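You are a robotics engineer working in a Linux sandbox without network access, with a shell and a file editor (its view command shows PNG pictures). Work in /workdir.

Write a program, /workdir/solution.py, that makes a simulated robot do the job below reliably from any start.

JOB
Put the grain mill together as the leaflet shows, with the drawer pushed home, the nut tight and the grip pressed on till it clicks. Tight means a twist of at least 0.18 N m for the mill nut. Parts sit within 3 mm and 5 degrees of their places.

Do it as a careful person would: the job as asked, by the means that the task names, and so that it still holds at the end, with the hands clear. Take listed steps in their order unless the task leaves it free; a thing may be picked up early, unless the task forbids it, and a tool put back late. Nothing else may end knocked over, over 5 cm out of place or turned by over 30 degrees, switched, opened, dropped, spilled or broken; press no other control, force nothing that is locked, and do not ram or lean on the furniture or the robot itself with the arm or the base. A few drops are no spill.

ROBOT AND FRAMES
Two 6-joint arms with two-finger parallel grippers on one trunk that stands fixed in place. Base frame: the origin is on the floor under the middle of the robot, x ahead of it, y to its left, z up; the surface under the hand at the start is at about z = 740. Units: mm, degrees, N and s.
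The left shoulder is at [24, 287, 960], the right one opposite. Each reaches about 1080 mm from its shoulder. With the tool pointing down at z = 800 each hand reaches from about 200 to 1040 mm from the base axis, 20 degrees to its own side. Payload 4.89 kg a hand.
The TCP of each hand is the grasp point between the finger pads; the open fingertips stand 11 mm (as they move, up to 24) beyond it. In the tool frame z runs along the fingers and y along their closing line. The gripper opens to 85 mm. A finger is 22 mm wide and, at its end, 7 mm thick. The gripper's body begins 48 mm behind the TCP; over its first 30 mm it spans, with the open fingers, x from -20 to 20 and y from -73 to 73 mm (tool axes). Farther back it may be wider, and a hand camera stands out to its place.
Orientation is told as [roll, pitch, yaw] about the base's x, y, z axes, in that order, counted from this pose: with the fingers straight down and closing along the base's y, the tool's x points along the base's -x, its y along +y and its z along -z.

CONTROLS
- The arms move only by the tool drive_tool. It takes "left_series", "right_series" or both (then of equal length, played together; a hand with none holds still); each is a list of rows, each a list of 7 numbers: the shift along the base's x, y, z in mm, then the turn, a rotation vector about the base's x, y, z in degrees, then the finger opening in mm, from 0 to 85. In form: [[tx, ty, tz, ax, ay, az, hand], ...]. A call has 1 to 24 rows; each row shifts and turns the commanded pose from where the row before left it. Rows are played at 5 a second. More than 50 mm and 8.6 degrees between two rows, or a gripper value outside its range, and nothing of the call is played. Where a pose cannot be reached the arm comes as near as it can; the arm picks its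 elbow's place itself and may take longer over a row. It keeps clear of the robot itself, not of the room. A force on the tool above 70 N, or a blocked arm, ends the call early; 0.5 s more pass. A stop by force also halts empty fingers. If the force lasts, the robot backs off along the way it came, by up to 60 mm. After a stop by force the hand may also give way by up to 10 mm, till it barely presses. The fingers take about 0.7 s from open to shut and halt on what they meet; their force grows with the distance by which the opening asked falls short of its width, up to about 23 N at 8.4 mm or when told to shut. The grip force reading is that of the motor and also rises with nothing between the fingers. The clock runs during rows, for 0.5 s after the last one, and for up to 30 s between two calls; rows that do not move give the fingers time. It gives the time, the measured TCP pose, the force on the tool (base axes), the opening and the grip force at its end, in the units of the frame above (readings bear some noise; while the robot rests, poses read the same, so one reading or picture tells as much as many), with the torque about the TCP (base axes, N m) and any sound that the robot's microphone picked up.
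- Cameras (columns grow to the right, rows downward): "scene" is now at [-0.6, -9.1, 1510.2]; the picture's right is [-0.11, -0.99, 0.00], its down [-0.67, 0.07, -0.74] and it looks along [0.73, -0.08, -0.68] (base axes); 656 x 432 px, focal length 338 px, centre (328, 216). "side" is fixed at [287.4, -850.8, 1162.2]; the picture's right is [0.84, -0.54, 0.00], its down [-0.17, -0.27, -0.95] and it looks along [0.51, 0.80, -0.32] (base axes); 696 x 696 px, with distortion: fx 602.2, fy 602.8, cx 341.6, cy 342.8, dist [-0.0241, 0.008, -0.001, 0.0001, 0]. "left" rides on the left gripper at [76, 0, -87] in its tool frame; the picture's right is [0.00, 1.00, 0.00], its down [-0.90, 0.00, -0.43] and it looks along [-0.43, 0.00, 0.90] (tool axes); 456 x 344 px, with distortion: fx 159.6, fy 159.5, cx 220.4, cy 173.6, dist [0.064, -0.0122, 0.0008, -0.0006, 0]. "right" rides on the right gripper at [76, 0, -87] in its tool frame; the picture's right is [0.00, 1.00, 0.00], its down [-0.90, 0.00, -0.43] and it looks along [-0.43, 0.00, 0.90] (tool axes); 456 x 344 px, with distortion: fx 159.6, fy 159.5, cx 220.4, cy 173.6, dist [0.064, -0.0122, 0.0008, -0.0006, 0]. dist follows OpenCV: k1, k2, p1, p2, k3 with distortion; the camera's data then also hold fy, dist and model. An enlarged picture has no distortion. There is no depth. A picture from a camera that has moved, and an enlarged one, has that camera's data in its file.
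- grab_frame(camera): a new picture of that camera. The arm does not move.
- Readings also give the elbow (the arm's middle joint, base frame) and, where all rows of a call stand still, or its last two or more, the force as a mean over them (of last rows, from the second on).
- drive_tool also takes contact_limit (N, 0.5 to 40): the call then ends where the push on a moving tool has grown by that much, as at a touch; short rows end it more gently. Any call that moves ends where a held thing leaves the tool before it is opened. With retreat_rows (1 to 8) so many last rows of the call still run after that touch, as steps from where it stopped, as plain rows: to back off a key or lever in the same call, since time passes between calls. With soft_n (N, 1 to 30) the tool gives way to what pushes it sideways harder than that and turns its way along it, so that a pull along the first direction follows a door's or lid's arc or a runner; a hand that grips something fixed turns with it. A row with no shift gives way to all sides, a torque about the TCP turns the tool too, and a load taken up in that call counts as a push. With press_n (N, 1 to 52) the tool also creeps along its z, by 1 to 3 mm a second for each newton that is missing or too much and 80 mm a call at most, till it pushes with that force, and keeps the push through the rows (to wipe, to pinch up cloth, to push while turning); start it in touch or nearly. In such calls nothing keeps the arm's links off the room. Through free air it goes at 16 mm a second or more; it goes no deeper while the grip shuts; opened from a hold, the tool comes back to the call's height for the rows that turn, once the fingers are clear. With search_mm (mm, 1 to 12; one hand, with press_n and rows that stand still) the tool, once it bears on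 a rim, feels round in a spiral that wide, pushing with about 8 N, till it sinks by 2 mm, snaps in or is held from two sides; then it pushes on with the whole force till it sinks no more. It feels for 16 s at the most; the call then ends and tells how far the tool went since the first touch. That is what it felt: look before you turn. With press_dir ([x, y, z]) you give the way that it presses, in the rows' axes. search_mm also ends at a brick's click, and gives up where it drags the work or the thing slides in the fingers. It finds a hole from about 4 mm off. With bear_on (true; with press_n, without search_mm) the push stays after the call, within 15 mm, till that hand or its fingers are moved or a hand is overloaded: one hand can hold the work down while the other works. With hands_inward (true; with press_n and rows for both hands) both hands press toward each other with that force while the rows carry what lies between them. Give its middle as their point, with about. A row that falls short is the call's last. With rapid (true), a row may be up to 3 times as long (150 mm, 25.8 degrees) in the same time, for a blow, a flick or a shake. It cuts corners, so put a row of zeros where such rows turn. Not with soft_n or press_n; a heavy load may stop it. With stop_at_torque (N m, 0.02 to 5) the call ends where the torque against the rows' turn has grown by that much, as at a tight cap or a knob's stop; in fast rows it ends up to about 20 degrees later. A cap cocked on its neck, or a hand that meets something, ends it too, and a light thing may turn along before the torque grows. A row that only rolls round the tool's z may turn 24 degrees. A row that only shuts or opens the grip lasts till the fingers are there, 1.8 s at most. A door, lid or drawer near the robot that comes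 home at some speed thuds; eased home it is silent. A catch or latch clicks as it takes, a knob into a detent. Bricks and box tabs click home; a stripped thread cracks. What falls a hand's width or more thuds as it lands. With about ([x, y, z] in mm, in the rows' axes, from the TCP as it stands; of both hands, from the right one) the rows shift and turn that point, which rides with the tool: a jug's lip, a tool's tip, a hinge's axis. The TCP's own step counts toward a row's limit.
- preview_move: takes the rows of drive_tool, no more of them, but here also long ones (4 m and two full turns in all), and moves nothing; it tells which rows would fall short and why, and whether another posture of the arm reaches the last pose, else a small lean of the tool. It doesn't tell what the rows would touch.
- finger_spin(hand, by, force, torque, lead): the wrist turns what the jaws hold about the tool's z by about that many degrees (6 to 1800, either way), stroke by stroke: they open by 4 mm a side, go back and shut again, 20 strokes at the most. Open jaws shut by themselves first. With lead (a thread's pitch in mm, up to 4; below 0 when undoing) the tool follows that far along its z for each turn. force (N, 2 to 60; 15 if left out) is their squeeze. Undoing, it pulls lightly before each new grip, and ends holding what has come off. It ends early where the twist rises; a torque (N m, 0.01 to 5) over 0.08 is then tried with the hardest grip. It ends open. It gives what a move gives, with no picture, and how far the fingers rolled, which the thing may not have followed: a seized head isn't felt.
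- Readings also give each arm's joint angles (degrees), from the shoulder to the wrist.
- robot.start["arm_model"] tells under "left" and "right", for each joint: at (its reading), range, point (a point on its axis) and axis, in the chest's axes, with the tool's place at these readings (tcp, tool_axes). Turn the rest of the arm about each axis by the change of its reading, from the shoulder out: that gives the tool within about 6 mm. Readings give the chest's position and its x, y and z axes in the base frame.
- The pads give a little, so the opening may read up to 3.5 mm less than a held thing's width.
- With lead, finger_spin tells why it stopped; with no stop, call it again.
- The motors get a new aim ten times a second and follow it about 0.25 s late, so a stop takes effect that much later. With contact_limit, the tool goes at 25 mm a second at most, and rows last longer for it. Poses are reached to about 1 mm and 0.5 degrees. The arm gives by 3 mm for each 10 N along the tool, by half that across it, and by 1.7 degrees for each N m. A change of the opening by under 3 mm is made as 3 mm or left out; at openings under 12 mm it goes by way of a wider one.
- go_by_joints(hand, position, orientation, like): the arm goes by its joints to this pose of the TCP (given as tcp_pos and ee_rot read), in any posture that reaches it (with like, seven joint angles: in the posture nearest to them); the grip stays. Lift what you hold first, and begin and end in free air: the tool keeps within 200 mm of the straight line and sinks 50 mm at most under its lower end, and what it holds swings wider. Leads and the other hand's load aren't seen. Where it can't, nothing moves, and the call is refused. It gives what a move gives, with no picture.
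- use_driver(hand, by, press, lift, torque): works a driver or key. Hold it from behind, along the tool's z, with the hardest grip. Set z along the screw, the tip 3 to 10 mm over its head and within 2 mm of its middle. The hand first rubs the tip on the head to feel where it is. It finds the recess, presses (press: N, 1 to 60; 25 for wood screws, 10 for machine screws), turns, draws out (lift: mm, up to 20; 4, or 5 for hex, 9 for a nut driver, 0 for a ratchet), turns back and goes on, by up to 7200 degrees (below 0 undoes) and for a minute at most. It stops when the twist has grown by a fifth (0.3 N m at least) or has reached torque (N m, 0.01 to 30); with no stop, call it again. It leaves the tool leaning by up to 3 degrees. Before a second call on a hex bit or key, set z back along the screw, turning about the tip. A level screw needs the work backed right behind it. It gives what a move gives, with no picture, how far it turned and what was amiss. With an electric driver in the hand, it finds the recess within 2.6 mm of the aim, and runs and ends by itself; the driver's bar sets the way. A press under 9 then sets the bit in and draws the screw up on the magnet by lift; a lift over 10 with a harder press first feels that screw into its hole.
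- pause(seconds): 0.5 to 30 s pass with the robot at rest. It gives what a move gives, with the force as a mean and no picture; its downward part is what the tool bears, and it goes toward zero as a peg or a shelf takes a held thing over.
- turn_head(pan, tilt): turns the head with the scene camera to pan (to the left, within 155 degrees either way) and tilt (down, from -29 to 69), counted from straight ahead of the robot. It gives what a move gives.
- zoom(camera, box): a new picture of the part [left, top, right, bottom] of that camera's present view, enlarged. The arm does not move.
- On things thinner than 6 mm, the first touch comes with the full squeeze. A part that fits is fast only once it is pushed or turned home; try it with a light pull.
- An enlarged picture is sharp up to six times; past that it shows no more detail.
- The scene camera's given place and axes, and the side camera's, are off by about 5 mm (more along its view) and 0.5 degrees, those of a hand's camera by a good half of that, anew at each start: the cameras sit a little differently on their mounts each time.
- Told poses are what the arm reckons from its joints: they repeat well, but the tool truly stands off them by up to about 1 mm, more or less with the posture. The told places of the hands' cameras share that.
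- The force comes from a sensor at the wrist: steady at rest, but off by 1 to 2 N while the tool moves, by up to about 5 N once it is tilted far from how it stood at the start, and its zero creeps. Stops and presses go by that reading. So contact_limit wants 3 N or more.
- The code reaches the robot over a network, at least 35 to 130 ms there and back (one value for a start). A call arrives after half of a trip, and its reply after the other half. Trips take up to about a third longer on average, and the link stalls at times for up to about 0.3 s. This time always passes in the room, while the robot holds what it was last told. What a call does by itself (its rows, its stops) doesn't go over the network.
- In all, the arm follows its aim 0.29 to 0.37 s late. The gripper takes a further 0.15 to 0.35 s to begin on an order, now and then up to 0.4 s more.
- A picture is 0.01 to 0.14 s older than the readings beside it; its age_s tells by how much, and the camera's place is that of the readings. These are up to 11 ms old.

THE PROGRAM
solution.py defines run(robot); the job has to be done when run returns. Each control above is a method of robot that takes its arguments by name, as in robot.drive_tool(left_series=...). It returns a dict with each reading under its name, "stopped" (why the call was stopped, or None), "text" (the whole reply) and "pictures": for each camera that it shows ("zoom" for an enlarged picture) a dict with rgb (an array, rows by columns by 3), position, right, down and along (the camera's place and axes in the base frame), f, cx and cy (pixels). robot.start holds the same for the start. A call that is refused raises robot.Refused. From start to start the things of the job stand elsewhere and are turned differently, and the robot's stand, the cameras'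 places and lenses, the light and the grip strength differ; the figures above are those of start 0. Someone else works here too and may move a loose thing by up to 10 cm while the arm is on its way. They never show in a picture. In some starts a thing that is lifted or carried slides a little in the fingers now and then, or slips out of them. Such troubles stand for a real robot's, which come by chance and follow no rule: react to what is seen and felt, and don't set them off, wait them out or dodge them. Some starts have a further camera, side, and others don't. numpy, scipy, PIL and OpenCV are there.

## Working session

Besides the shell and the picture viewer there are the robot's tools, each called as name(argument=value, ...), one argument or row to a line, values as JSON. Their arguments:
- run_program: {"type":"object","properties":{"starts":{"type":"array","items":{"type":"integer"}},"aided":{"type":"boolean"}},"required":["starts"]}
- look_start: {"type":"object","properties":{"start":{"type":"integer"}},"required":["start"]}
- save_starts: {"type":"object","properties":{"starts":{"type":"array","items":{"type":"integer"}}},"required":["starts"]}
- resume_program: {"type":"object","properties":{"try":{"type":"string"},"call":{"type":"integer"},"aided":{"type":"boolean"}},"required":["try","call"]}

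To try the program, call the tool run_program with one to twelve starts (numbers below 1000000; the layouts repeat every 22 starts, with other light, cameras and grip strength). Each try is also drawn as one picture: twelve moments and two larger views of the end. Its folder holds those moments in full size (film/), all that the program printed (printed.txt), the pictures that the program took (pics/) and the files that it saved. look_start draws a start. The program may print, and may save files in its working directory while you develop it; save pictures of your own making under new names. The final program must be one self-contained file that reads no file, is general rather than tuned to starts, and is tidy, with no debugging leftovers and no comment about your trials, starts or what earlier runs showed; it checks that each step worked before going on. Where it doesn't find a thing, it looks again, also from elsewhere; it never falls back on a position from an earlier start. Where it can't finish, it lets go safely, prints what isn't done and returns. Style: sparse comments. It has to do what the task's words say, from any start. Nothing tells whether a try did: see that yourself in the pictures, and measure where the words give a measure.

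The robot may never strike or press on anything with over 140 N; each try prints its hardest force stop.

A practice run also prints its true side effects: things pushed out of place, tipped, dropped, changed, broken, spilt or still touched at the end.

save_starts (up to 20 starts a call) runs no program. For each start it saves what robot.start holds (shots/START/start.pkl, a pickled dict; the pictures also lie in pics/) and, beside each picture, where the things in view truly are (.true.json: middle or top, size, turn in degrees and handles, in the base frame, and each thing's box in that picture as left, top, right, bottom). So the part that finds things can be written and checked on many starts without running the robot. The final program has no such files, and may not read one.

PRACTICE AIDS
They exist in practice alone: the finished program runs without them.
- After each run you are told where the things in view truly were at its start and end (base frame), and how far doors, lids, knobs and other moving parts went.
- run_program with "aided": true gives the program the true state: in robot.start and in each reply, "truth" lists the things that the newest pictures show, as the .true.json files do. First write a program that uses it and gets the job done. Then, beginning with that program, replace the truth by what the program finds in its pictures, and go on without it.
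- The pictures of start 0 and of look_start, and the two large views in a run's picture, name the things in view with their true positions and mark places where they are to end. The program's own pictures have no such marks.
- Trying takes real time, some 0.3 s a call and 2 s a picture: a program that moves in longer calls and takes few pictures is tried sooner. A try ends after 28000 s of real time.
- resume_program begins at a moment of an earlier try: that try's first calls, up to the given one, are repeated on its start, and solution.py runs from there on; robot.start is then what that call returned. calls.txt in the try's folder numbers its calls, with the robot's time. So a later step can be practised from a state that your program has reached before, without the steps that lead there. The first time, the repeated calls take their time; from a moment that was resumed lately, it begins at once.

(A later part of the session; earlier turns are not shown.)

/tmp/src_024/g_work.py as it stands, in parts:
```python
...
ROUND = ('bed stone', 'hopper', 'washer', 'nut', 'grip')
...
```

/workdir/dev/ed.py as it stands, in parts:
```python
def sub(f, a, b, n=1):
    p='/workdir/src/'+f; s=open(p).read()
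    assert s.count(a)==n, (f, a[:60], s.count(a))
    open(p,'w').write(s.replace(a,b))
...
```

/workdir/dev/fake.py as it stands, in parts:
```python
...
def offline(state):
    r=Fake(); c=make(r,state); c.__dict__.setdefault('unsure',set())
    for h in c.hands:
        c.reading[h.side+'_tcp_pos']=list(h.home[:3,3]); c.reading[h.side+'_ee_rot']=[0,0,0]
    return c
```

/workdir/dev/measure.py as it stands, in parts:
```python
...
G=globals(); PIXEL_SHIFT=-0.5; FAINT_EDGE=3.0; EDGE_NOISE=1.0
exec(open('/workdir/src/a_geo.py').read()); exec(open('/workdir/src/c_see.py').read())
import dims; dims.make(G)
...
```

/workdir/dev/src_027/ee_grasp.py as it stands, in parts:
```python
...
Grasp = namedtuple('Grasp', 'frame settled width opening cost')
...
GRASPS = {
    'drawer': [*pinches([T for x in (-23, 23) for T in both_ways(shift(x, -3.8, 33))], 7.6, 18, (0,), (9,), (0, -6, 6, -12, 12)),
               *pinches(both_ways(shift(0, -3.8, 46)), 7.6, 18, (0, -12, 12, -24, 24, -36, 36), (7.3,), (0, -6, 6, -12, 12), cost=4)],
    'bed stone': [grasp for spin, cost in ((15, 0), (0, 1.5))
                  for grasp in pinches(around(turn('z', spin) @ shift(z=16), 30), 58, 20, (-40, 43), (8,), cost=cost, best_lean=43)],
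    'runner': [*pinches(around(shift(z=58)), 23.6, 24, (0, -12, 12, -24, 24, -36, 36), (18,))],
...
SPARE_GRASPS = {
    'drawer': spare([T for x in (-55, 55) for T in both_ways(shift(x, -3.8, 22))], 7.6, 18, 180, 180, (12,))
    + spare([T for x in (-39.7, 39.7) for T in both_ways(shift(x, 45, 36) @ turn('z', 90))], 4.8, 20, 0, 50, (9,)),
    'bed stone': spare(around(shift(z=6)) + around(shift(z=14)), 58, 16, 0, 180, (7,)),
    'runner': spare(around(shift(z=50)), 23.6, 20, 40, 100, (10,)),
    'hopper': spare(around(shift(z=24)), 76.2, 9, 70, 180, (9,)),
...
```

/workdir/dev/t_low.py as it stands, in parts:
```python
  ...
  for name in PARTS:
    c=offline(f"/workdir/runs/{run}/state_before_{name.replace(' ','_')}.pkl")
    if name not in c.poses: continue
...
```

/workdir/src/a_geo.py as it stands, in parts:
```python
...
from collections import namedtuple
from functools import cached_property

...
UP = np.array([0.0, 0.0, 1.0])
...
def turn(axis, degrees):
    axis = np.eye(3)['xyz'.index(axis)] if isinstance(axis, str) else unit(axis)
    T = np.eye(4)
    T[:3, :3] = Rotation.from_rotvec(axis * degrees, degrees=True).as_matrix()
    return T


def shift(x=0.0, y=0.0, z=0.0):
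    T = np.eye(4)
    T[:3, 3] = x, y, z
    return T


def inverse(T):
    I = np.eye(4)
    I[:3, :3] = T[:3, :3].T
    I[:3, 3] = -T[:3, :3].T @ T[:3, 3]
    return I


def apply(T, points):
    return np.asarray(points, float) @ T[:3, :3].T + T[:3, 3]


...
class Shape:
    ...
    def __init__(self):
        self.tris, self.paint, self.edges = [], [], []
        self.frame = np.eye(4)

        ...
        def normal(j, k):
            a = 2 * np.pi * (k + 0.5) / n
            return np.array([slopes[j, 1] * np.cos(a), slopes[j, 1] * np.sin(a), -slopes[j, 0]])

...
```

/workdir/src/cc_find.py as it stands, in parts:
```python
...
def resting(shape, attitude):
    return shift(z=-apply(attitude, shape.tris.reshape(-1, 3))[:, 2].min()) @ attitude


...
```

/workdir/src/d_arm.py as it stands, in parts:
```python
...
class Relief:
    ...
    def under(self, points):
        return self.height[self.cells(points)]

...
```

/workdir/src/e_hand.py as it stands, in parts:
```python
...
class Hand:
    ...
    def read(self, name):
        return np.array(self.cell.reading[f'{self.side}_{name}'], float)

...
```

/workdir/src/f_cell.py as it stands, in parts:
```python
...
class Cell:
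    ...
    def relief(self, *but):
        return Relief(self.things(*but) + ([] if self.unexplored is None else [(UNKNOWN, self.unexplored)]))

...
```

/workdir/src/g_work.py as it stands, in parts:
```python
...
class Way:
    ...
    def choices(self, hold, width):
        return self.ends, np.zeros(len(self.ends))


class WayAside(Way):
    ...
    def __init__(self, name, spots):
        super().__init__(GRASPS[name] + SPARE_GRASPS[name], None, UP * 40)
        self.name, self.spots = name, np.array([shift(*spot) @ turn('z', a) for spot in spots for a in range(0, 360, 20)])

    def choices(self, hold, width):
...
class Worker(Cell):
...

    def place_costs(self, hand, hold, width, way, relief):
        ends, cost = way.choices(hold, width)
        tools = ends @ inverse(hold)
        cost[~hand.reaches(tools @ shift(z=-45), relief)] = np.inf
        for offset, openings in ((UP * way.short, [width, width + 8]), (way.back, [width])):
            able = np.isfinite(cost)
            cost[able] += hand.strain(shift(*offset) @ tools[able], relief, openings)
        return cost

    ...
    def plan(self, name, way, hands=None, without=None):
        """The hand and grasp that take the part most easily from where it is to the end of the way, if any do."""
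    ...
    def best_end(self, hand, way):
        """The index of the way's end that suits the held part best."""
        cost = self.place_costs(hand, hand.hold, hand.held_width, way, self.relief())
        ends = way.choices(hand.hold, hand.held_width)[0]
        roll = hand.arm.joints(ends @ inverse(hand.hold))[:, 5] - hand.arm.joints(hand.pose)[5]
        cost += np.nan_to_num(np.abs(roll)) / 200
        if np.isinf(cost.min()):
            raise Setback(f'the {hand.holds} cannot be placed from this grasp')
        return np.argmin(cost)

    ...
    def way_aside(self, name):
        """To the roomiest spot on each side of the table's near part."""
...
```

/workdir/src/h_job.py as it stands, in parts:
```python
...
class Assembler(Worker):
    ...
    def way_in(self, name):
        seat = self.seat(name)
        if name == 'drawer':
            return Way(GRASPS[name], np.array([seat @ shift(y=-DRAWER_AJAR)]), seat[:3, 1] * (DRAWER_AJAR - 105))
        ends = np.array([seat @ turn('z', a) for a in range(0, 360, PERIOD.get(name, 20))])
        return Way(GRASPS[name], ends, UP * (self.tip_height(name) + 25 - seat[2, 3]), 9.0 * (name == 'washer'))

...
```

```bash
cd /workdir && cat src/h_job.py src/i_run.py
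```

```text
# ---------------------------------------------------------------- the job

SEATS = {'drawer': shift(0, -49.3, 13.5), 'bed stone': shift(z=84), 'runner': shift(z=104.5), 'hopper': shift(z=81),
         'crank': shift(z=180.2), 'washer': shift(z=188.2), 'nut': shift(z=192), 'grip': shift(CRANK_THROW, 0, 188.2)}
PERIOD = {'bed stone': 180, 'runner': 60, 'crank': 360}
# How far above its seat a part may be when the fingers leave it.
SHORT_OF_SEAT = {'washer': 10.5, 'nut': 9.5, 'grip': 12.0}
DRAWER_AJAR = 43.0
PITCH = 1.5
TIGHT = 0.18
TRIES = 8


class Assembler(Worker):
    def draw_near(self):
        """Slides the housing by its shaft to where both hands can work on it from above."""
        mill, relief = self.poses['housing'], self.relief('housing')
        boards = [T[0, 3] for name, T in self.poses.items() if name.startswith('board')]
        wanted = np.clip(min(boards, default=mill[0, 3]) - 200, 620, 690) - mill[0, 3]
        if wanted > -40:
            return
        rim = apply(mill, [(x, y, 4) for x, y in rounded_square(84.7, 18)])
        rim = np.concatenate([np.linspace(a, b, 12) for a, b in zip(rim, np.roll(rim, 1, 0))])
        moves = [np.array([wanted * share, side, 0]) for share in (1, 0.8, 0.6, 0.4) for side in range(-60, 61, 10)]
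        rooms = [relief.room(np.vstack(rim + np.linspace(0.15, 1, 12)[:, None, None] * move), 0) for move in moves]
        move, room = max(zip(moves, rooms), key=lambda r: (r[1] >= 5, -r[0][0], r[1], -abs(mill[1, 3] + r[0][1]) - 2 * abs(r[0][1])))
        log('move', move, room)  # DEV
        grasps = [g._replace(cost=g.cost + 12 * (1 - abs(unit(move) @ (mill @ g.frame)[:3, 1]))) for g in SHAFT_GRASPS]
        hand, grasp = self.plan('housing', Way(grasps, np.array([shift(*move) @ mill]), -move / 2))
        if hand is None or room < 2:
            return
        hand.set_fingers(grasp.opening)
        hand.travel(mill @ grasp.frame @ shift(z=-70))
        if fit(SHAPES['housing'], mill, hand.view_of(apply(mill, SHAPES['housing'].cloud)), (2, 2, 1, 0.02, 0.02, 1),
               (2, 1.2, 0.8), self.things('housing'))[1] < SEEN:
            raise Setback('the housing is not where it was')
        self.close_on(hand, 'housing', grasp)
        start = hand.pose
        hand.feel(move, 32, 5)
        self.note('housing', shift(*hand.pose[:3, 3] - start[:3, 3]) @ mill)
        hand.withdraw(grasp.opening, 70)
        self.measure(hand, 'housing', shift(z=60) @ hand.pose, apply(self.poses['housing'], SHAFT_TIP.cloud))

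    def seat(self, name):
        mill = self.poses['housing']
        if name == 'crank':
            return mill @ SEATS[name] @ turn('z', wrap(twist_between(mill, self.poses['runner'])[2], 60))
        if name == 'grip':
            return mill @ turn('z', twist_between(mill, self.poses['crank'])[2]) @ SEATS[name]
        return mill @ SEATS[name]

    def way_in(self, name):
        seat = self.seat(name)
        if name == 'drawer':
            return Way(GRASPS[name], np.array([seat @ shift(y=-DRAWER_AJAR)]), seat[:3, 1] * (DRAWER_AJAR - 105))
        ends = np.array([seat @ turn('z', a) for a in range(0, 360, PERIOD.get(name, 20))])
        return Way(GRASPS[name], ends, UP * (self.tip_height(name) + 25 - seat[2, 3]), 9.0 * (name == 'washer'))

    def tip_height(self, name):
        """The height of the shaft's or pin's tip that the part has to pass."""
        return self.poses['crank'][2, 3] + PIN_TIP.high[2] if name == 'grip' else self.poses['housing'][2, 3] + SHAFT_TOP

    def bring(self, name):
        """Gets a part into a hand, in a grasp from which it can be fitted."""
        inspected = False
        for _ in range(7):
            if name not in self.poses:
                raise Setback(f'the {name} is not to be seen')
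            inspected |= name in self.unsure
            hand = self.take(name, self.way_in(name), slot=name == 'bed stone')
            if hand:
                return hand
            if inspected:
                self.set_aside(name)
            else:
                self.unsure.add(name)
        raise Setback(f'no grasp suits the {name}')

    def measure(self, hand, name, pose, focus):
        """Measures the housing, or the crank on it, from two places near a pose; returns close views of the focus."""
        shape, known = SHAPES[name], self.poses[name]
        radii = (75, 90) if hand.holds in ('washer', 'nut') else (40, 75)
        poses = [shift(*offset + UP * 12) @ pose for radius in radii for offset in ring(radius, 8)]
        stances = self.stances(hand, poses, focus, self.things())
        if not stances:
            raise Setback(f'there is no room to look at the {name}')

        def merit(pair):
            (sight, first), (other_sight, second) = pair
            return (sight + other_sight + min(distance(first, second), 90) / 150
                    - distance(first, hand.pose) / 3000 - distance(second, pose) / 500)

        wide, close = [], []
        for _, T in max(itertools.product(stances, stances), key=merit):
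            hand.travel(T)
            wide += hand.view_of(apply(known, shape.cloud))
            close += hand.view_of(focus, 16)
        arguments = wide, (5, 5, 0.7, 0.03, 0.03, 3), (4, 3, 2, 1.2, 0.7), self.things(name)
        found, share = fit(shape, known, *arguments)
        if share < 0.6:
            found, share = best_fit(shape, [found] + [known @ turn('z', a) for a in (-12, 12, -24, 24)], *arguments)
        log('mill', name, round(share, 2), (found[:3, 3] - known[:3, 3]).round(1), round(twist_between(known, found)[2], 1), err(name, found))  # DEV
        snap('mill', wide + close, [(shape, found)])  # DEV
        if share < SEEN:
            raise Setback(f'the {name} is not where it was')
        self.note(name, found)
        return close

    def present(self, hand):
        """Carries the held part before its place and measures both; returns the pose in which the part is to end."""
        name, way = hand.holds, self.way_in(hand.holds)
        k, rise = self.best_end(hand, way), UP * (30 if name == 'drawer' else 0)
        base, tip = ('crank', PIN_TIP) if name == 'grip' else ('housing', SHAFT_TIP)
        focus = [(x, -50, z) for x in (-44, 44) for z in (15, 40, 68)] if name == 'drawer' else tip.cloud
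        views = self.measure(hand, base, shift(*way.back + rise) @ way.ends[k] @ inverse(hand.hold), apply(self.poses[base], focus))
        end = self.way_in(name).ends[k]
        if name == 'crank':
            starts = [self.poses['runner'] @ turn('z', a) for a in (0, -10, 10, -20, 20, 30)]
            found, share = best_fit(HEX, starts, views, (1, 1, 0.5, 0.01, 0.01, 4), (1.2, 0.7, 0.4), self.things())
            log('hex', round(share, 2), round(twist_between(self.poses['runner'], found)[2], 1), err('runner', found))  # DEV
            snap('hex', views, [(HEX, found)])  # DEV
            self.poses['runner'] = self.poses['runner'] @ turn('z', twist_between(self.poses['runner'], found)[2])
            end = self.seat(name)
        if name != 'drawer':
            found, share = fit(tip, self.poses[base], views, (1.5, 1.5, 0.7, 0.01, 0.01, 0.01), (1.2, 0.7, 0.4, 0.25), self.things(base))
            log('tip', round(share, 2), (found - self.poses[base])[:3, 3].round(2))  # DEV
            if share > SEEN:
                self.note(base, found)
                end[:3, 3] = apply(found, (CRANK_THROW, 0, 8) if name == 'grip' else SEATS[name][:3, 3])
        hand.travel(shift(*way.back + rise) @ end @ inverse(hand.hold))
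        self.check_load(hand)
        return end

    def confirm(self, hand, name, end):
        """Looks whether a part that was let go sits as meant, and notes it as fitted."""
        shape, self.poses[name], meant = SHAPES[name], end, inverse(self.poses['housing']) @ end
        points = apply(end, shape.cloud[shape.cloud[:, 1] < 0] if name == 'drawer' else shape.cloud)
        views = self.measure(hand, 'housing', shift(z=20) @ hand.pose, points)
        end = self.poses['housing'] @ meant
        if name == 'drawer':
            starts, spread = [end @ shift(y=-y) for y in (0, 5, 10, 15, 20)], (1, 3, 0.01, 0.01, 0.01, 1)
        else:
            starts = [shift(z=4) @ end] + [end @ turn('z', a) for a in (range(-21, 22, 7) if name == 'crank' else (0,))]
            spread = (1.5, 1.5, 2, 1, 1, 0.01 if name in ROUND else 4)
        found, share = best_fit(shape, starts, views, spread, (2, 1.2, 0.7, 0.5), self.things(name), end[:3, :3])
        off, tilt = (inverse(end) @ found)[:3, 3], angle_between(found[:3, 2], UP)
        log('confirm', name, round(share, 2), off.round(1), round(tilt, 1), round(twist_between(end, found)[2], 1), err(name, found))  # DEV
        snap('confirm_' + name, views, [(shape, found)])  # DEV
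        if share < SEEN or np.linalg.norm(off) > 3 or tilt > 4.5:
            self.poses[name] = found
            self.unsure.add(name)
            raise Setback(f'the {name} does not sit in its place')
        self.poses[name] = end @ turn('z', twist_between(end, found)[2])
        self.fitted.append(name)

    def lose(self, name, how, seen_last):
        """A part that slips on its way down the shaft or the pin is sought at its seat first."""
        if name == PARTS[len(self.fitted)] != 'drawer':
            off = (seen_last - self.seat(name))[:3, 3]
            if np.hypot(*off[:2]) < 5 and seen_last[2, 3] < self.tip_height(name) + 5:
                self.poses[name] = shift(z=-off[2]) @ seen_last
                self.unsure.add(name)
                raise Setback(f'the {name} {how}')
        super().lose(name, how, seen_last)

    def engaged(self, name):
        """Whether a part is already in its opening, on its thread or on its pin."""
        if name not in self.poses:
            return False
        off = inverse(self.seat(name)) @ self.poses[name]
        return (np.abs(off[:3, 3]) < ((5, 66, 5) if name == 'drawer' else (5, 5, 14))).all() and off[2, 2] > 0.97

    def fit_drawer(self):
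        if not self.engaged('drawer'):
            self.slide_in(self.bring('drawer'))
        self.push_drawer()

    def slide_in(self, hand):
        for side in (0, 1.3, -1.3):
            end, back = self.present(hand), self.way_in('drawer').back
            goal = end @ shift(side, 0, 2.2) @ inverse(hand.hold)
            hand.settle(shift(*back) @ goal)
            hand.feel(-back, 6, 3)
            if distance(hand.pose, goal) < 18:
                hand.slide(UP * -1.5)
                return self.let_go(hand, 8)
            hand.follow([shift(*back) @ goal], 10)
        raise Setback('the drawer does not slide in')

    def push_with(self, pushes, back, but):
        """The hand and the pose, of those given, in which shut fingers push most easily, coming from `back`."""
        relief = self.relief(*but)
        costs = [hand.strain(pushes, relief, [0]) + hand.strain(shift(*back) @ pushes, relief, [0]) + hand.parked
                 + np.nan_to_num(np.abs(hand.arm.joints(pushes) - hand.arm.joints(hand.pose))[:, 5]) / 300 for hand in self.hands]
        if np.isinf(np.min(costs)):
            raise Setback('there is no room to push')
        h, k = np.unravel_index(np.argmin(costs), np.shape(costs))
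        self.hands[h].set_fingers(0)
        return self.hands[h], pushes[k]

    def push_drawer(self):
        home = self.seat('drawer')
        back = home[:3, 1] * ((inverse(home) @ self.poses['drawer'])[1, 3] - 12)
        pushes = np.array([home @ shift(0, -38, 21) @ turn('x', lean) @ turn('z', a) @ DOWN @ shift(z=-fingertip(0))
                           for a in (90, -90) for lean in (0, 20)])
        hand, push = self.push_with(pushes[::2] if len(self.fitted) < 3 else pushes[1::2], back, ['drawer'])
        hand.travel(shift(*back - push[:3, 2] * 45) @ push)
        hand.follow([shift(*back) @ push], 5, contact_limit=5)
        hand.feel(-back + home[:3, 1] * 6, 7, 1.5)
        log('pushed', (inverse(home) @ (hand.pose - push))[:3, 3].round(1))  # DEV
        hand.slide(home[:3, 1] * -15)
        hand.withdraw(60, 70)
        self.confirm(hand, 'drawer', home)

    def thread(self, hand, end):
        """Passes the held part over the shaft or pin and down to its seat; if that fails, lifts it off again."""
        name, goal = hand.holds, end @ inverse(hand.hold)
        above = shift(z=self.tip_height(name) + 4 - end[2, 3]) @ goal
        hand.settle(above)
        height, stalls = np.inf, 0
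        while stalls < 2:
            before, height = height, hand.sink(goal[2, 3] - 3) - 3
            log('bears', name, (hand.pose - goal)[:3, 3].round(1), hand.read('force'))  # DEV
            if height >= SHORT_OF_SEAT.get(name, 2.0):
                self.check_load(hand)
                height = (hand.pose @ hand.hold - end)[2, 3]
            if height < SHORT_OF_SEAT.get(name, 2.0):
                return True
            slid = end @ inverse(hand.hold)
            if distance(slid, goal) > 3 or np.linalg.norm(twist_between(slid, goal)) > 5:
                break
            stalls += before - height < 1.5
            if stalls and name == 'crank':
                hand.rows([np.r_[0, 0, 0, 0, 0, a] for a in [1.5] * 5 + [-1.5] * 10 + [1.5] * 5], press_n=3, press_dir=[0, 0, -1])
            if stalls < 2:
                hand.rows([np.zeros(6)], press_n=5, search_mm=3, press_dir=[0, 0, -1])
                hand.slide(UP * 1.5)
        hand.slide(UP * (self.tip_height(name) + 24 - (hand.pose @ hand.hold)[2, 3]), 5)
        return False

    def set_on(self, name):
        """Brings a part and sets it on the shaft or pin; returns the hand that still holds it, and its seat."""
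        hand = self.bring(name)
        for _ in range(3):
            end = self.present(hand)
            if self.thread(hand, end):
                return hand, end
        raise Setback(f'the {name} does not go on')

    def fit_on_shaft(self, name):
        hand, end = self.set_on(name)
        self.let_go(hand)
        self.confirm(hand, name, end)
        if name == 'crank':
            self.aim_crank()

    def aim_crank(self):
        """Turns the crank by its pin until it points as on the leaflet."""
        for _ in range(4):
            goal = self.poses['housing'] @ SEATS['crank']
            spin = twist_between(self.poses['crank'], goal)[2]
            if abs(spin) < 2.5:
                return
            arc_of = [nudged(np.eye(4), np.r_[0, 0, 0, UP * a], goal[:3, 3]) for a in np.linspace(0, np.clip(spin, -60, 60), 13)[1:]]
            hand, grasp = self.plan('crank', Way(PIN_GRASPS, arc_of[-1:] @ self.poses['crank'], UP * 30))
            if hand is None:
                break
            hand.set_fingers(grasp.opening)
            hand.travel(self.poses['crank'] @ grasp.frame @ shift(z=-45))
            self.close_on(hand, 'crank', grasp)
            start = hand.pose
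            hand.follow(arc_of @ start, 12, contact_limit=10)
            turned = self.poses['crank'] @ turn('z', twist_between(start, hand.pose)[2])
            hand.withdraw(grasp.opening)
            self.fitted.remove('crank')
            self.confirm(hand, 'crank', turned)
        raise Setback('the crank does not point as on the leaflet')

    def fit_nut(self):
        if self.engaged('nut'):
            hand, grasp = self.plan('nut', self.way_in('nut'))
            if hand is None:
                raise Setback('the nut cannot be reached')
            hand.set_fingers(grasp.opening)
            self.measure(hand, 'housing', self.poses['nut'] @ grasp.frame @ shift(z=-45), apply(self.poses['nut'], SHAPES['nut'].cloud))
            self.poses['nut'] = self.seat('nut') @ shift(z=2)
            hand.travel(self.poses['nut'] @ grasp.frame @ shift(z=-45))
            self.close_on(hand, 'nut', grasp)
        else:
            hand, self.poses['nut'] = self.set_on('nut')
            hand.holds = None
        self.tighten(hand)
        self.confirm(hand, 'nut', self.seat('nut'))

    def tighten(self, hand):
        """Spins the nut down, then turns it on in small steps until the wrist reads a lasting twist."""
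        seat, twist, stopped = self.seat('nut'), 0.0, None
        for _ in range(5):
            stopped = stopped or self.call('finger_spin', hand=hand.side, by=720, lead=PITCH, torque=0.3)['stopped']
            hand.opening = hand.width
            log('spun', stopped, self.reading.get('fingers rolled'), (hand.pose - seat)[:3, 3].round(1), hand.read('ee_rot'))  # DEV
        for _ in range(3):
            if twist < 1.6 * TIGHT:
                twist = max(twist, self.wrench(hand, seat))
        hand.slide(UP * 40)
        if twist < 1.25 * TIGHT:
            self.unsure.add('nut')
            raise Setback('the nut is not tight')

    @staticmethod
    def wrench(hand, seat):
        """One slow stroke on the nut; returns the greatest twist that it bore at rest."""
        grasps, twists = np.array([seat @ g.frame for g in GRASPS['nut']]), [0.0]
        roll = hand.arm.joints(grasps)[:, 5]
        hand.follow(hand.sweep(hand.pose, grasps[np.nanargmin(np.abs(roll) + 20 * grasps[:, 2, 3])], 45))
        zero = hand.read('moment')[2]
        hand.set_fingers(0)
        while len(twists) < 24 and twists[-1] < 1.6 * TIGHT:
            hand.rows([np.r_[0, 0, 0, 0, 0, -2.5], np.zeros(6)])
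            twists.append(hand.read('moment')[2] - zero)
        hand.set_fingers(46)
        log('twists', np.array(twists).round(2))  # DEV
        return max(twists)

    def fit_grip(self):
        if not self.engaged('grip'):
            hand, end = self.set_on('grip')
            self.sounds = ''
            self.let_go(hand)
        self.press_grip(self.seat('grip'))

    def press_grip(self, end):
        """Presses on the grip's top with shut fingers, harder and harder until it clicks."""
        pushes = np.array([end @ shift(z=SHAPES['grip'].high[2]) @ turn('z', a) @ DOWN @ shift(z=-fingertip(0)) for a in range(0, 360, 30)])
        hand, push = self.push_with(pushes, UP * 40, ['grip'])
        hand.travel(shift(z=40) @ push)
        hand.settle(shift(z=SHORT_OF_SEAT['grip'] + 6) @ push)
        hand.feel(UP * -(SHORT_OF_SEAT['grip'] + 10), 4)
        for force in (10, 14, 18, 22, 27, 33, 40):
            if 'snap' in self.sounds or hand.pose[2, 3] < push[2, 3] - 14:
                break
            hand.rows([np.zeros(6)] * 10, press_n=force)
            log('press', force, (hand.pose - push)[:3, 3].round(1), hand.read('force'), self.sounds)  # DEV
        hand.slide(UP * 12, 3)
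        hand.withdraw(60, 35)
        if 'snap' not in self.sounds:
            raise Setback('the grip did not click')
        self.confirm(hand, 'grip', end)

    def fit_part(self, name):
        if name in self.unsure and name in self.poses:
            self.inspect(name)
        special = {'drawer': self.fit_drawer, 'nut': self.fit_nut, 'grip': self.fit_grip}
        special[name]() if name in special else self.fit_on_shaft(name)

    def clear_hands(self):
        for hand in sorted(self.hands, key=lambda hand: hand.parked):
            if hand.holds:
                self.put_down(hand)
            hand.park()

    def stand_back(self):
        """Ends with both hands empty and away from the work, as far as that can be done."""
        for _ in range(3):
            try:
                return self.clear_hands()
            except Setback as setback:
                print(f'Setback: {setback}.')
        for hand in self.hands:
            if hand.holds:
                with contextlib.suppress(Setback):
                    hand.sink(TABLE)
                    self.let_go(hand)

    def persist(self, step, *arguments):
        """Does a step; after a setback it empties the hands, looks over the table again and starts the step anew."""
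        for attempt in range(TRIES):
            try:
                if attempt:
                    self.clear_hands()
                if attempt and step != self.explore:
                    self.survey()
                return step(*arguments)
            except Setback as setback:
                print(f'Setback: {setback}.')
                log('SETBACK', setback); save_state(self, 'setback'); snap('setback', min(self.hands, key=lambda h: h.parked).tiles(), [])  # DEV
        raise Setback('too many setbacks')

    def assemble(self):
        self.persist(self.explore)
        self.persist(self.draw_near)
        for name in PARTS:
            save_state(self, 'before_' + name.replace(' ', '_'))  # DEV
            self.persist(self.fit_part, name)
def run(robot):
    cell = Assembler(robot)
    try:
        cell.assemble()
    except Setback:
        print('Not done:', ', '.join(name for name in PARTS if name not in cell.fitted))
    cell.stand_back()
```

```bash
cd /workdir && cat dev/harness.py dev/stub.py dev/env.py dev/ed.py dev/fake.py build.py dev/lg.sh
```

```text
exec(open('/workdir/dev/env.py').read())
TRUTH={}; STATE={'n':0,'cell':None}
np.set_printoptions(suppress=True,precision=2,linewidth=200)
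def log(*a):
    c=STATE['cell']; t=c.reading['time_s'] if c else 0
    with open('log.txt','a') as f: print(f'{t:6.1f}',*a,file=f)
def dump_view(v):
    return dict(pic=dict(rgb=v.rgb,f=v.f,cx=v.centre[0]-PIXEL_SHIFT,cy=v.centre[1]-PIXEL_SHIFT,position=v.told[:3,3],right=v.told[:3,0],down=v.told[:3,1],along=v.told[:3,2]),hand=v.camera,pose=v.blockers[0][1],w=[k for k,g in Gripper.made.items() if g.shape is v.blockers[0][0]][0],
      load=[([k for k,s in SHAPES.items() if s is b[0]][0],b[1]) for b in v.blockers[1:]],mount=v.mounts[v.camera])
def snap(tag,views,items):
    STATE['n']+=1; f=f"snap_{STATE['n']:03d}_{tag.replace(' ','_')}"; c=STATE['cell']
    if not views: return
    ims=[cv2.resize(overlay(v,items),(456,344)) for v in views]; k=min(len(ims),4); ims+=[ims[0]*0]*(-len(ims)%k)
    cv2.imwrite(f+'.jpg',np.vstack([np.hstack(ims[i:i+k]) for i in range(0,len(ims),k)])[...,::-1],[cv2.IMWRITE_JPEG_QUALITY,92])
    pickle.dump(dict(views=[dump_view(v) for v in views],poses=dict(c.poses),fit=[T for _,T in items],truth=dict(TRUTH)),open(f+'.pkl','wb'))
def err(name,T):
    n=name.split(':')[0]; tr=[t for k,t in TRUTH.items() if TRUE.get(k)==n]
    if T is None or not tr: return ''
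    P=apply(T,SHAPES[n].tris.reshape(-1,3)); m=apply(T,SHAPES[n].middle); t=min(tr,key=lambda t:np.linalg.norm(t['centre']-m))
    return f"ERR{(m-t['centre']).round(1)} yaw{wrap(heading(T[:3,0])-t['yaw']):.1f} t{t['tilt']}"
class Spy:
    def __init__(s,robot): s.r=robot; s.start=robot.start; s.Refused=robot.Refused; s.n=0; s.see(robot.start)
    def see(s,r):
        for t in r.get('truth',[]): TRUTH[t['name']]=t
    def __getattr__(s,name):
        def f(**k):
            s.n+=1; r=getattr(s.r,name)(**k); s.see(r)
            if name not in('zoom','grab_frame'):
                with open('replies.txt','a') as o: print(s.n,name,{a:b for a,b in k.items() if 'series' not in a},r['text'].replace('\n','; ')[:1500],file=o)
            return r
        return f
def save_state(c,tag):
    c.call('pause',seconds=0.5)
    if tag=='setback': tag+=str(c.robot.n)
    pickle.dump(dict(poses=c.poses,fitted=c.fitted,mounts=c.mounts,unexplored=c.unexplored,truth=TRUTH,n=c.robot.n,start={k:c.robot.start[k] for k in('arm_model','chest position','pictures')},
      hands=[(h.opening,h.holds,h.hold,h.held_width) for h in c.hands],extra={k:v for k,v in c.__dict__.items() if k not in('robot','reading','hands','mounts','poses','fitted','unexplored','rounds','devviews')}),open(f'state_{tag}.pkl','wb'))
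    log("STATE",tag,c.robot.n)
def make(robot,state=None):
    spy=Spy(robot)
    if state:
        S=pickle.load(open(state,'rb')); spy.start={**robot.start,**S['start']}; spy.n=S['n']
    c=Assembler(spy); c.reading=robot.start; STATE['cell']=c
    if state:
        c.poses,c.fitted,c.unexplored=S['poses'],S['fitted'],S['unexplored']; c.mounts.update(S['mounts']); TRUTH.update(S['truth']); c.__dict__.update(S['extra'])
        for h,v in zip(c.hands,S['hands']): h.opening,h.holds,h.hold,h.held_width=v
    return c

def drive(c,first=None):
    import traceback
    try:
        if first is None: c.assemble()
        else:
            for n in PARTS[PARTS.index(first):]:
                save_state(c,'before_'+n.replace(' ','_')); c.persist(c.fit_part,n)
        c.clear_hands(); log('DONE'); print('DONE',c.reading['time_s'])
    except Exception as e:
        log(traceback.format_exc()); print('FAILED',repr(e)); save_state(c,'fail')


def inject(c,names,seed=0):
    """drops each named part once on its way to the mill"""
    rng=np.random.default_rng(seed+int(abs(c.hands[0].pose[0,3])*10)); todo={n:rng.choice([0,0,0,1,2]) for n in names}; plain=Hand.travel
    def travel(self,goal):
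        n=self.holds
        if n in todo and goal[2,3]>TABLE+(60 if n=='drawer' else 170):
            if todo[n]: todo[n]-=1
            else:
                del todo[n]
                if not self.other.parked: self.other.travel(self.other.home)
                way=self.route(goal,c.relief(),30); k=rng.integers(len(way)//3,len(way)+1); self.follow(way[:max(k,1)],30)
                at=self.pose@self.hold; self.holds=None; self.set_fingers(self.width+16); c.call('pause',seconds=2)
                log('INJECT',n,at[:3,3].round(),'mill',c.poses['housing'][:3,3].round()); c.lose(n,'was dropped on purpose',at)
        return plain(self,goal)
    Hand.travel=travel
    return c
exec(open('/workdir/dev/harness.py').read())
def run(robot):
    drive(make(robot))
import sys,glob,os,pickle,json,time
sys.path[:0]=['/workdir','/workdir/dev']
for _f in sorted(glob.glob('/workdir/src/*.py')): exec(compile(open(_f).read(),_f,'exec'))
from mont import mont
TRUE={'mill housing':'housing','flour drawer':'drawer','bed stone':'bed stone','runner stone':'runner','hopper':'hopper','crank':'crank','thrust washer':'washer','mill nut':'nut','crank grip':'grip','stone board':'board','crank board':'board','mill leaflet':'leaflet'}
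def overlay(v,items,z=1,col=(255,0,0)):
    im=cv2.resize(v.rgb,None,fx=z,fy=z,interpolation=cv2.INTER_CUBIC)
    for s,T in items:
        idx=v.outline(s,T,most=900)
        if len(idx)==0: continue
        uv=v.project(s,T,idx)[1]
        for u in uv: cv2.circle(im,tuple(int(x) for x in np.round(((u+.5)*z-.5)*8)),4,col,-1,cv2.LINE_AA,3)
    return im
def sub(f, a, b, n=1):
    p='/workdir/src/'+f; s=open(p).read()
    assert s.count(a)==n, (f, a[:60], s.count(a))
    open(p,'w').write(s.replace(a,b))
def between(f, a, b, new):
    p='/workdir/src/'+f; s=open(p).read(); i=s.index(a); j=s.index(b,i) if b else len(s)
    open(p,'w').write(s[:i]+new+s[j:])
exec(open('/workdir/dev/harness.py').read())
class Fake:
    class Refused(Exception): pass
    def __init__(s,k=0): s.start=dict(pickle.load(open(f'/workdir/shots/{k}/start.pkl','rb')))
def log(*a): print(*a)
def snap(*a): pass
def offline(state):
    r=Fake(); c=make(r,state); c.__dict__.setdefault('unsure',set())
    for h in c.hands:
        c.reading[h.side+'_tcp_pos']=list(h.home[:3,3]); c.reading[h.side+'_ee_rot']=[0,0,0]
    return c
import glob,re
parts=[''.join(l for l in open(f) if not l.rstrip().endswith('# DEV')).strip('\n') for f in sorted(glob.glob('/workdir/src/*.py'))]
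open('/workdir/solution.py','w').write('\n\n\n'.join(parts)+'\n')
#!/bin/bash
# lg.sh run start from-pattern [n]
grep -v -E "feel|^ *[0-9.]+ (still|tip|notch)|^ +[A-Za-z~^]|^<run" /workdir/runs/$1_start$2/log.txt | awk -v p="$3" 'f||$0~p{f=1;print}' | cut -c1-${5:-150} | head -${4:-60}
```

```bash
cd /workdir && dev/lg.sh 029 26 "before_washer" 48 170; grep -h -E "lifted|LOST" runs/029_start*/log.txt | awk '/lifted/{t=$1} /LOST/{print $1-t, $0}'
```

```text
 581.0 STATE before_washer 359
 581.0 plan washer Way 2.5 right (array([ 0., -0., -1.]), array([ 0.,  0., 17.]), 0.0)
 585.9 refit washer 0.83 0.82 1.8
 585.9 study washer 0.82 0.87 moved [0.5 1.4 0.1] tilt 0.0 ERR[ 1.3 -1.4  0.1] yaw91.0 t0
 588.1 refit washer 0.8 0.81 3.3
 588.1 study washer 0.81 0.88 moved [0.7 1.8 0.1] tilt 0.0 ERR[ 1.5 -1.   0.1] yaw91.0 t0
 588.1 plan washer Way 2.4 right (array([ 0., -0., -1.]), array([ 0.,  0., 17.]), 0.0)
 599.0 closed washer 25.6 31.4 [0.3 0.9 2.2] [ 0.   0.6 -1.2]
 600.9 lifted 25.6 [0.1 0.8 0. ] [-0.09  0.01  0.  ]
 600.9 load washer 0.81 [-0.62  0.75 -0.75] [-0.2 -2.  -0. ] ERR[1.8 0.  0.5] yaw90.9 t1
 600.9 SETBACK the washer cannot be placed from this grasp
 602.1 STATE setback374 374
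 621.3 put down washer [603.97 260.16 749.33] askew 0 tool [-0.03 -0.02 -1.  ] [-0.5  0.3 -2.4]
 647.2 plan washer Way 4.2 right (array([ 0.,  0., -1.]), array([ 0., -0., 25.]), 3.0)
 655.6 refit washer 0.8 0.8 0.5
 655.6 study washer 0.8 0.87 moved [ 6.1 -2.3 -0. ] tilt 0.0 ERR[ 2.9 -0.  -0.1] yaw91.9 t0
 657.9 refit washer 0.78 0.78 1.6
 657.9 study washer 0.78 0.9 moved [ 6.3 -2.7 -0. ] tilt 0.0 ERR[ 3.  -0.4 -0.1] yaw91.9 t0
 657.9 plan washer Way 4.2 right (array([-0., -0., -1.]), array([ 0., -0., 25.]), 3.0)
 668.8 closed washer 25.2 31.4 [0.3 0.1 1. ] [ 0.1 -0.  -1. ]
 670.7 lifted 25.2 [0.  0.6 0.1] [-0.07  0.    0.01]
 670.7 load washer 0.74 [-0.26  0.95 -0.51] [ 0.  -0.2  0. ] ERR[ 3.5 -0.7  0.6] yaw90.7 t0
 680.1 mill housing 0.72 [ 1.7 -0.5 -0.4] -0.4 ERR[ 1.3 -0.4  2.2] yaw-0.1 t0
 682.2 LOST washer [639.  -1. 970.]
 682.2 SETBACK the washer slipped out of the fingers
 683.2 STATE setback433 433
 708.7 find washer 0.69 ERR[ 507.3  697.6 -128.2] yaw-157.5 t90
 708.7 plan washer Way inf None None
 708.7 plan washer Way inf None None
 708.7 plan washer WayAside inf None None
 708.7 plan washer WayAside inf None None
 708.7 plan washer WayAside inf None None
 708.7 SETBACK the washer cannot be reached
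 738.7 STATE setback463 463
 762.2 find washer 0.38 ERR[  68.8    7.8 -132. ] yaw82.1 t90
 806.0 rummage washer 0.45 ERR[   8.8  -87.4 -129. ] yaw-11.2 t90 97
 806.0 rummage washer 0.41 ERR[  79.9  -49.4 -136.3] yaw157.4 t90 70
 806.0 plan washer Way inf None None
 806.0 plan washer Way inf None None
 806.0 plan washer WayAside inf None None
 806.0 plan washer WayAside inf None None
 806.0 plan washer WayAside inf None None
 806.0 SETBACK the washer cannot be reached
 837.3 STATE setback512 512
 860.0 find washer 0.36 ERR[  11.3  -87.6 -128.7] yaw-3.6 t90
 886.2 rummage washer 0.42 ERR[  73.   -57.4 -132.9] yaw-113.3 t90 5
 886.2 rummage washer 0.6 ERR[  77.4 -173.7 -142. ] yaw-37.9 t90 116
 886.2 plan washer Way inf None None
5.2  174.8 LOST drawer [ 545. -209.  774.]
3.5  455.1 LOST hopper [816.  57. 775.]
12.3  626.8 LOST crank [611. -54. 982.]
3.8  163.5 LOST drawer [ 513. -118.  820.]
11.5  682.2 LOST washer [639.  -1. 970.]
5.7  456.8 LOST crank [895. -89. 783.]
4.1  657.0 LOST nut [ 724. -137.  867.]
```

```bash
cd /workdir && cat dev/t28.py; dev/lg.sh 029 28 "before_nut" 30 170; ls runs/029_start28 | grep -E "setback|study_nut" | head -20
```

```text
exec(open('/workdir/dev/fake.py').read())
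fs=sorted(glob.glob('/workdir/runs/029_start28/state_setback*.pkl'))
c=offline(fs[2]); print(fs[2], c.poses['nut'][:3,3], c.poses['nut'][:3,2])
way=c.way_aside('nut'); rel=c.relief('nut')
for h in c.hands:
    p=c.pick_costs(h,way.grasps,c.poses['nut'],rel); print(h.side,np.isfinite(p).sum(),len(p))
    at=c.poses['nut']@np.array([g.frame for g in way.grasps]); ok=at[:,2,2]<-0.3
    print(ok.sum(), h.reaches(at[ok],rel,1).sum(), np.isfinite(h.strain(at[ok],rel,[30])).sum(), np.isfinite(h.strain(at[ok],rel,[44])).sum())
    for k in np.argsort(p)[:3]: print(p[k], at[k][:3,2], c.place_costs(h,inverse(way.grasps[k].settled),30,way,rel).min())
for n,T in c.poses.items(): print(n,T[:3,3])
 636.1 STATE before_nut 362
 636.1 plan nut Way 0.4 right (array([-0., -0., -1.]), array([ 0., -0., 25.]), 0.0)
 640.3 refit nut 0.81 0.82 0.3
 640.3 study nut 0.82 0.88 moved [ 0.4 -0.  -0. ] tilt 0.0 ERR[-0.3  1.1  0.8] yaw-96.3 t0
 643.0 refit nut 0.82 0.82 0.2
 643.0 study nut 0.82 0.89 moved [ 0.4  0.1 -0. ] tilt 0.0 ERR[-0.3  1.2  0.8] yaw-96.3 t0
 643.0 plan nut Way 0.4 right (array([-0.,  0., -1.]), array([ 0., -0., 25.]), 0.0)
 651.0 closed nut 28.8 40.2 [-0.1  0.5  0.3] [ 0.2  0.1 -0.6]
 652.9 lifted 28.8 [-0.3  0.4 -1. ] [-0.06 -0.06 -0.01]
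 652.9 load nut 0.83 [-0.14  1.32  0.08] [0.5 1.4 0. ] ERR[-0.   0.4  1.1] yaw-95.3 t1
 657.0 LOST nut [ 724. -137.  867.]
 657.0 SETBACK the nut slipped out of the fingers
 658.1 STATE setback375 375
 683.2 find nut 0.58 ERR[-1.1  2.3  0. ] yaw-35.3 t180
 693.5 refit nut 0.84 0.84 179.1
 693.5 study nut 0.84 0.9 moved [ 0.2 -2.2  3.3] tilt 180.0 ERR[-0.8  0.1  3.3] yaw-35.3 t180
 698.2 refit nut 0.79 0.79 179.6
 698.2 study nut 0.79 0.85 moved [ 0.7 -0.9 -0. ] tilt 180.0 ERR[-0.3  1.3  0. ] yaw-35.3 t180
 698.2 plan nut Way inf None None
 703.3 refit nut 0.84 0.84 179.2
 703.3 study nut 0.84 0.89 moved [-0.1 -0.9  2.6] tilt 180.0 ERR[-0.5  0.5  2.6] yaw-36.0 t180
 707.9 refit nut 0.79 0.79 179.5
 707.9 study nut 0.79 0.84 moved [-0.4  0.2  0. ] tilt 180.0 ERR[-0.7  1.5  0. ] yaw-36.0 t180
 707.9 plan nut Way inf None None
 707.9 plan nut WayAside inf None None
 707.9 plan nut WayAside inf None None
 707.9 SETBACK the nut cannot be reached
 710.1 STATE setback415 415
 738.8 plan nut Way inf None None
 745.1 refit nut 0.85 0.84 179.0
snap_039_setback.jpg
snap_039_setback.pkl
snap_060_study_nut.jpg
snap_060_study_nut.pkl
snap_061_study_nut.jpg
snap_061_study_nut.pkl
snap_063_setback.jpg
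snap_063_setback.pkl
snap_065_study_nut.jpg
snap_065_study_nut.pkl
snap_066_study_nut.jpg
snap_066_study_nut.pkl
snap_067_study_nut.jpg
snap_067_study_nut.pkl
snap_068_study_nut.jpg
snap_068_study_nut.pkl
snap_069_setback.jpg
snap_069_setback.pkl
snap_071_study_nut.jpg
snap_071_study_nut.pkl
```

```bash
cd /workdir && export OMP_NUM_THREADS=1 && python dev/t28.py
```

```text
/workdir/runs/029_start28/state_setback415.pkl [ 740.29 -113.47  756.  ] [ 0. -0. -1.]
left 0 2664
1152 300 8 0
inf [-0.  0.  1.] 0.0
inf [-0.  0.  1.] 0.0
inf [-0.  0.  1.] 0.0
right 0 2664
1152 458 10 0
inf [-0.  0.  1.] 0.0
inf [-0.  0.  1.] 0.0
inf [-0.  0.  1.] 0.0
housing [640.67 -33.38 741.02]
board:1 [835.92 224.03 740.65]
board:2 [ 853.02 -259.31  740.02]
leaflet [1125.4    -7.64  740.47]
rests [ 854.36 -258.8   739.78]
grip [ 917.33 -467.82  748.77]
drawer [591.4  -32.66 754.6 ]
bed stone [640.8  -33.45 825.02]
runner [640.84 -33.47 845.52]
hopper [640.8  -33.45 822.02]
crank [640.96 -33.53 921.22]
washer [640.97 -33.53 929.22]
nut [ 740.29 -113.47  756.  ]
```

View /workdir/runs/029_start28/snap_066_study_nut.jpg

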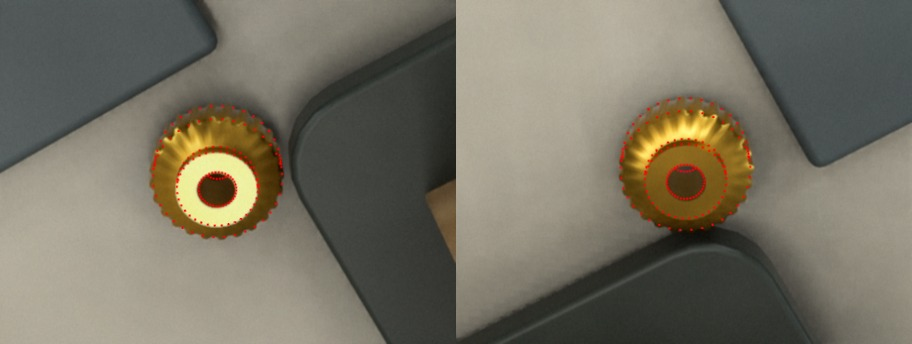

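```bash
cd /workdir && export OMP_NUM_THREADS=1 && cp -r src dev/src_029 && cat > /tmp/e1.py <<'EOF'
import sys; sys.path.insert(0,'/workdir/dev')
from ed import *
sub('a_geo.py','from functools import cached_property','from functools import cached_property, lru_cache')
s=open('/workdir/src/ee_grasp.py').read()
s+='''

@lru_cache(None)
def all_grasps(name):
    """Every grasp of a part, and for tight corners variations of them: off centre, with the fingers barely open."""
    usual, rng, tight = GRASPS[name] + SPARE_GRASPS[name], np.random.default_rng(0), []
    for k in rng.integers(len(usual), size=4000):
        g, (spin, x, z, lean) = usual[k], rng.uniform((-10, -6, -2, -5), (10, 6, 1, 5))
        spin, off = turn('z', spin * (name in ROUND)), shift(x, 0, z) @ turn('y', lean)
        tight.append(Grasp(spin @ g.frame @ off, spin @ g.settled @ off, g.width, min(g.opening, g.width + 8), g.cost + 8))
    return usual + tight
'''
open('/workdir/src/ee_grasp.py','w').write(s)
sub('g_work.py','super().__init__(GRASPS[name] + SPARE_GRASPS[name], None, UP * 40)','super().__init__(all_grasps(name), None, UP * 40)')
sub('g_work.py','def place_costs(self, hand, hold, width, way, relief):\n        ends, cost = way.choices(hold, width)\n        tools = ends @ inverse(hold)',
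 'def place_costs(self, hand, hold, width, way, relief, leeway=0.0):\n        ends, cost = way.choices(hold, width)\n        tools = shift(z=leeway) @ ends @ inverse(hold)')
sub('g_work.py','cost = self.place_costs(hand, hand.hold, hand.held_width, way, self.relief())','cost = self.place_costs(hand, hand.hold, hand.held_width, way, self.relief(), 2.5)')
EOF
python /tmp/e1.py && cat > dev/t_cover.py <<'EOF'
exec(open('/workdir/dev/fake.py').read())
def log(*a): pass
name=sys.argv[1]; N=int(sys.argv[2]); rng=np.random.default_rng(1)
bad=0; tot=0; direct=0; t0=time.time()
for run in ('029_start22','029_start27','029_start28'):
    c=offline(f"/workdir/runs/{run}/state_before_{name.replace(' ','_')}.pkl"); src=c.poses.pop(name)[:3,3]; mill=c.poses['housing']; rel=c.relief(); sh=SHAPES[name]
    n=0
    while n<N:
        p=src+(mill[:3,3]-src)*rng.uniform(0.3,1)+rng.normal(0,45,3)
        lie=rng.integers(len(ATTITUDES[name])) if rng.random()<0.6 else 0
        T=turn('z',rng.uniform(0,360))@ATTITUDES[name][lie]; T=resting(sh,shift(*-apply(T,sh.middle))@T)
        z=rel.under(p[None])[0]
        if z>TABLE+20 or p[0]<c.front+20: continue
        T=shift(p[0],p[1],z)@T; P=apply(T,sh.cloud)
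        if (P[:,2]-rel.under(P)).min()<-1: continue
        n+=1; tot+=1; c.poses[name]=T
        if c.plan(name,c.way_in(name))[0]: direct+=1; continue
        h,g=c.plan(name,c.way_aside(name))
        if h is None:
            bad+=1; print(run,'lie',lie,'local',(inverse(mill)@T)[:3,3].round(),T[:3,3].round(),T[:3,2].round(2),flush=True)
print(name,'total',tot,'direct',direct,'unreachable',bad,round(time.time()-t0))
EOF
python - <<'EOF'
exec(open('/workdir/dev/fake.py').read())
c=offline('/workdir/runs/029_start28/state_setback415.pkl'); t=time.time(); c.plan('nut',c.way_aside('nut')); print(time.time()-t)
EOF
timeout 500 python dev/t_cover.py nut 25
```

```text
plan nut WayAside 28.3 left (array([ 0., -0., -1.]), array([-4.,  0., 15.]), 9.7)
0.9435248374938965
029_start28 lie 0 local [ 75. -31.  14.] [ 610. -109.  754.] [0. 0. 1.]
nut total 75 direct 34 unreachable 1 128
```

```bash
cd /workdir && export OMP_NUM_THREADS=1 && for n in washer grip crank "bed stone"; do timeout 280 python dev/t_cover.py "$n" 15; done
```

```text
029_start22 lie 0 local [111. -19.  -1.] [ 615. -170.  740.] [0. 0. 1.]
029_start27 lie 0 local [82. 39. 14.] [711. -83. 754.] [0. 0. 1.]
029_start27 lie 0 local [77. 38. 14.] [710. -78. 754.] [0. 0. 1.]
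washer total 45 direct 28 unreachable 3 26
029_start22 lie 0 local [116.  42.   9.] [ 675. -171.  749.] [-0.98 -0.06  0.21]
029_start22 lie 0 local [85. 19. 14.] [ 650. -140.  755.] [0. 0. 1.]
crank total 45 direct 34 unreachable 1 40
bed stone total 45 direct 31 unreachable 0 78Traceback (most recent call last):
  File "/workdir/dev/t_cover.py", line 6, in <module>
    c=offline(f"/workdir/runs/{run}/state_before_{name.replace(' ','_')}.pkl"); src=c.poses.pop(name)[:3,3]; mill=c.poses['housing']; rel=c.relief(); sh=SHAPES[name]
  File "<string>", line 8, in offline
  File "<string>", line 41, in make
FileNotFoundError: [Errno 2] No such file or directory: '/workdir/runs/029_start28/state_before_grip.pkl'
```

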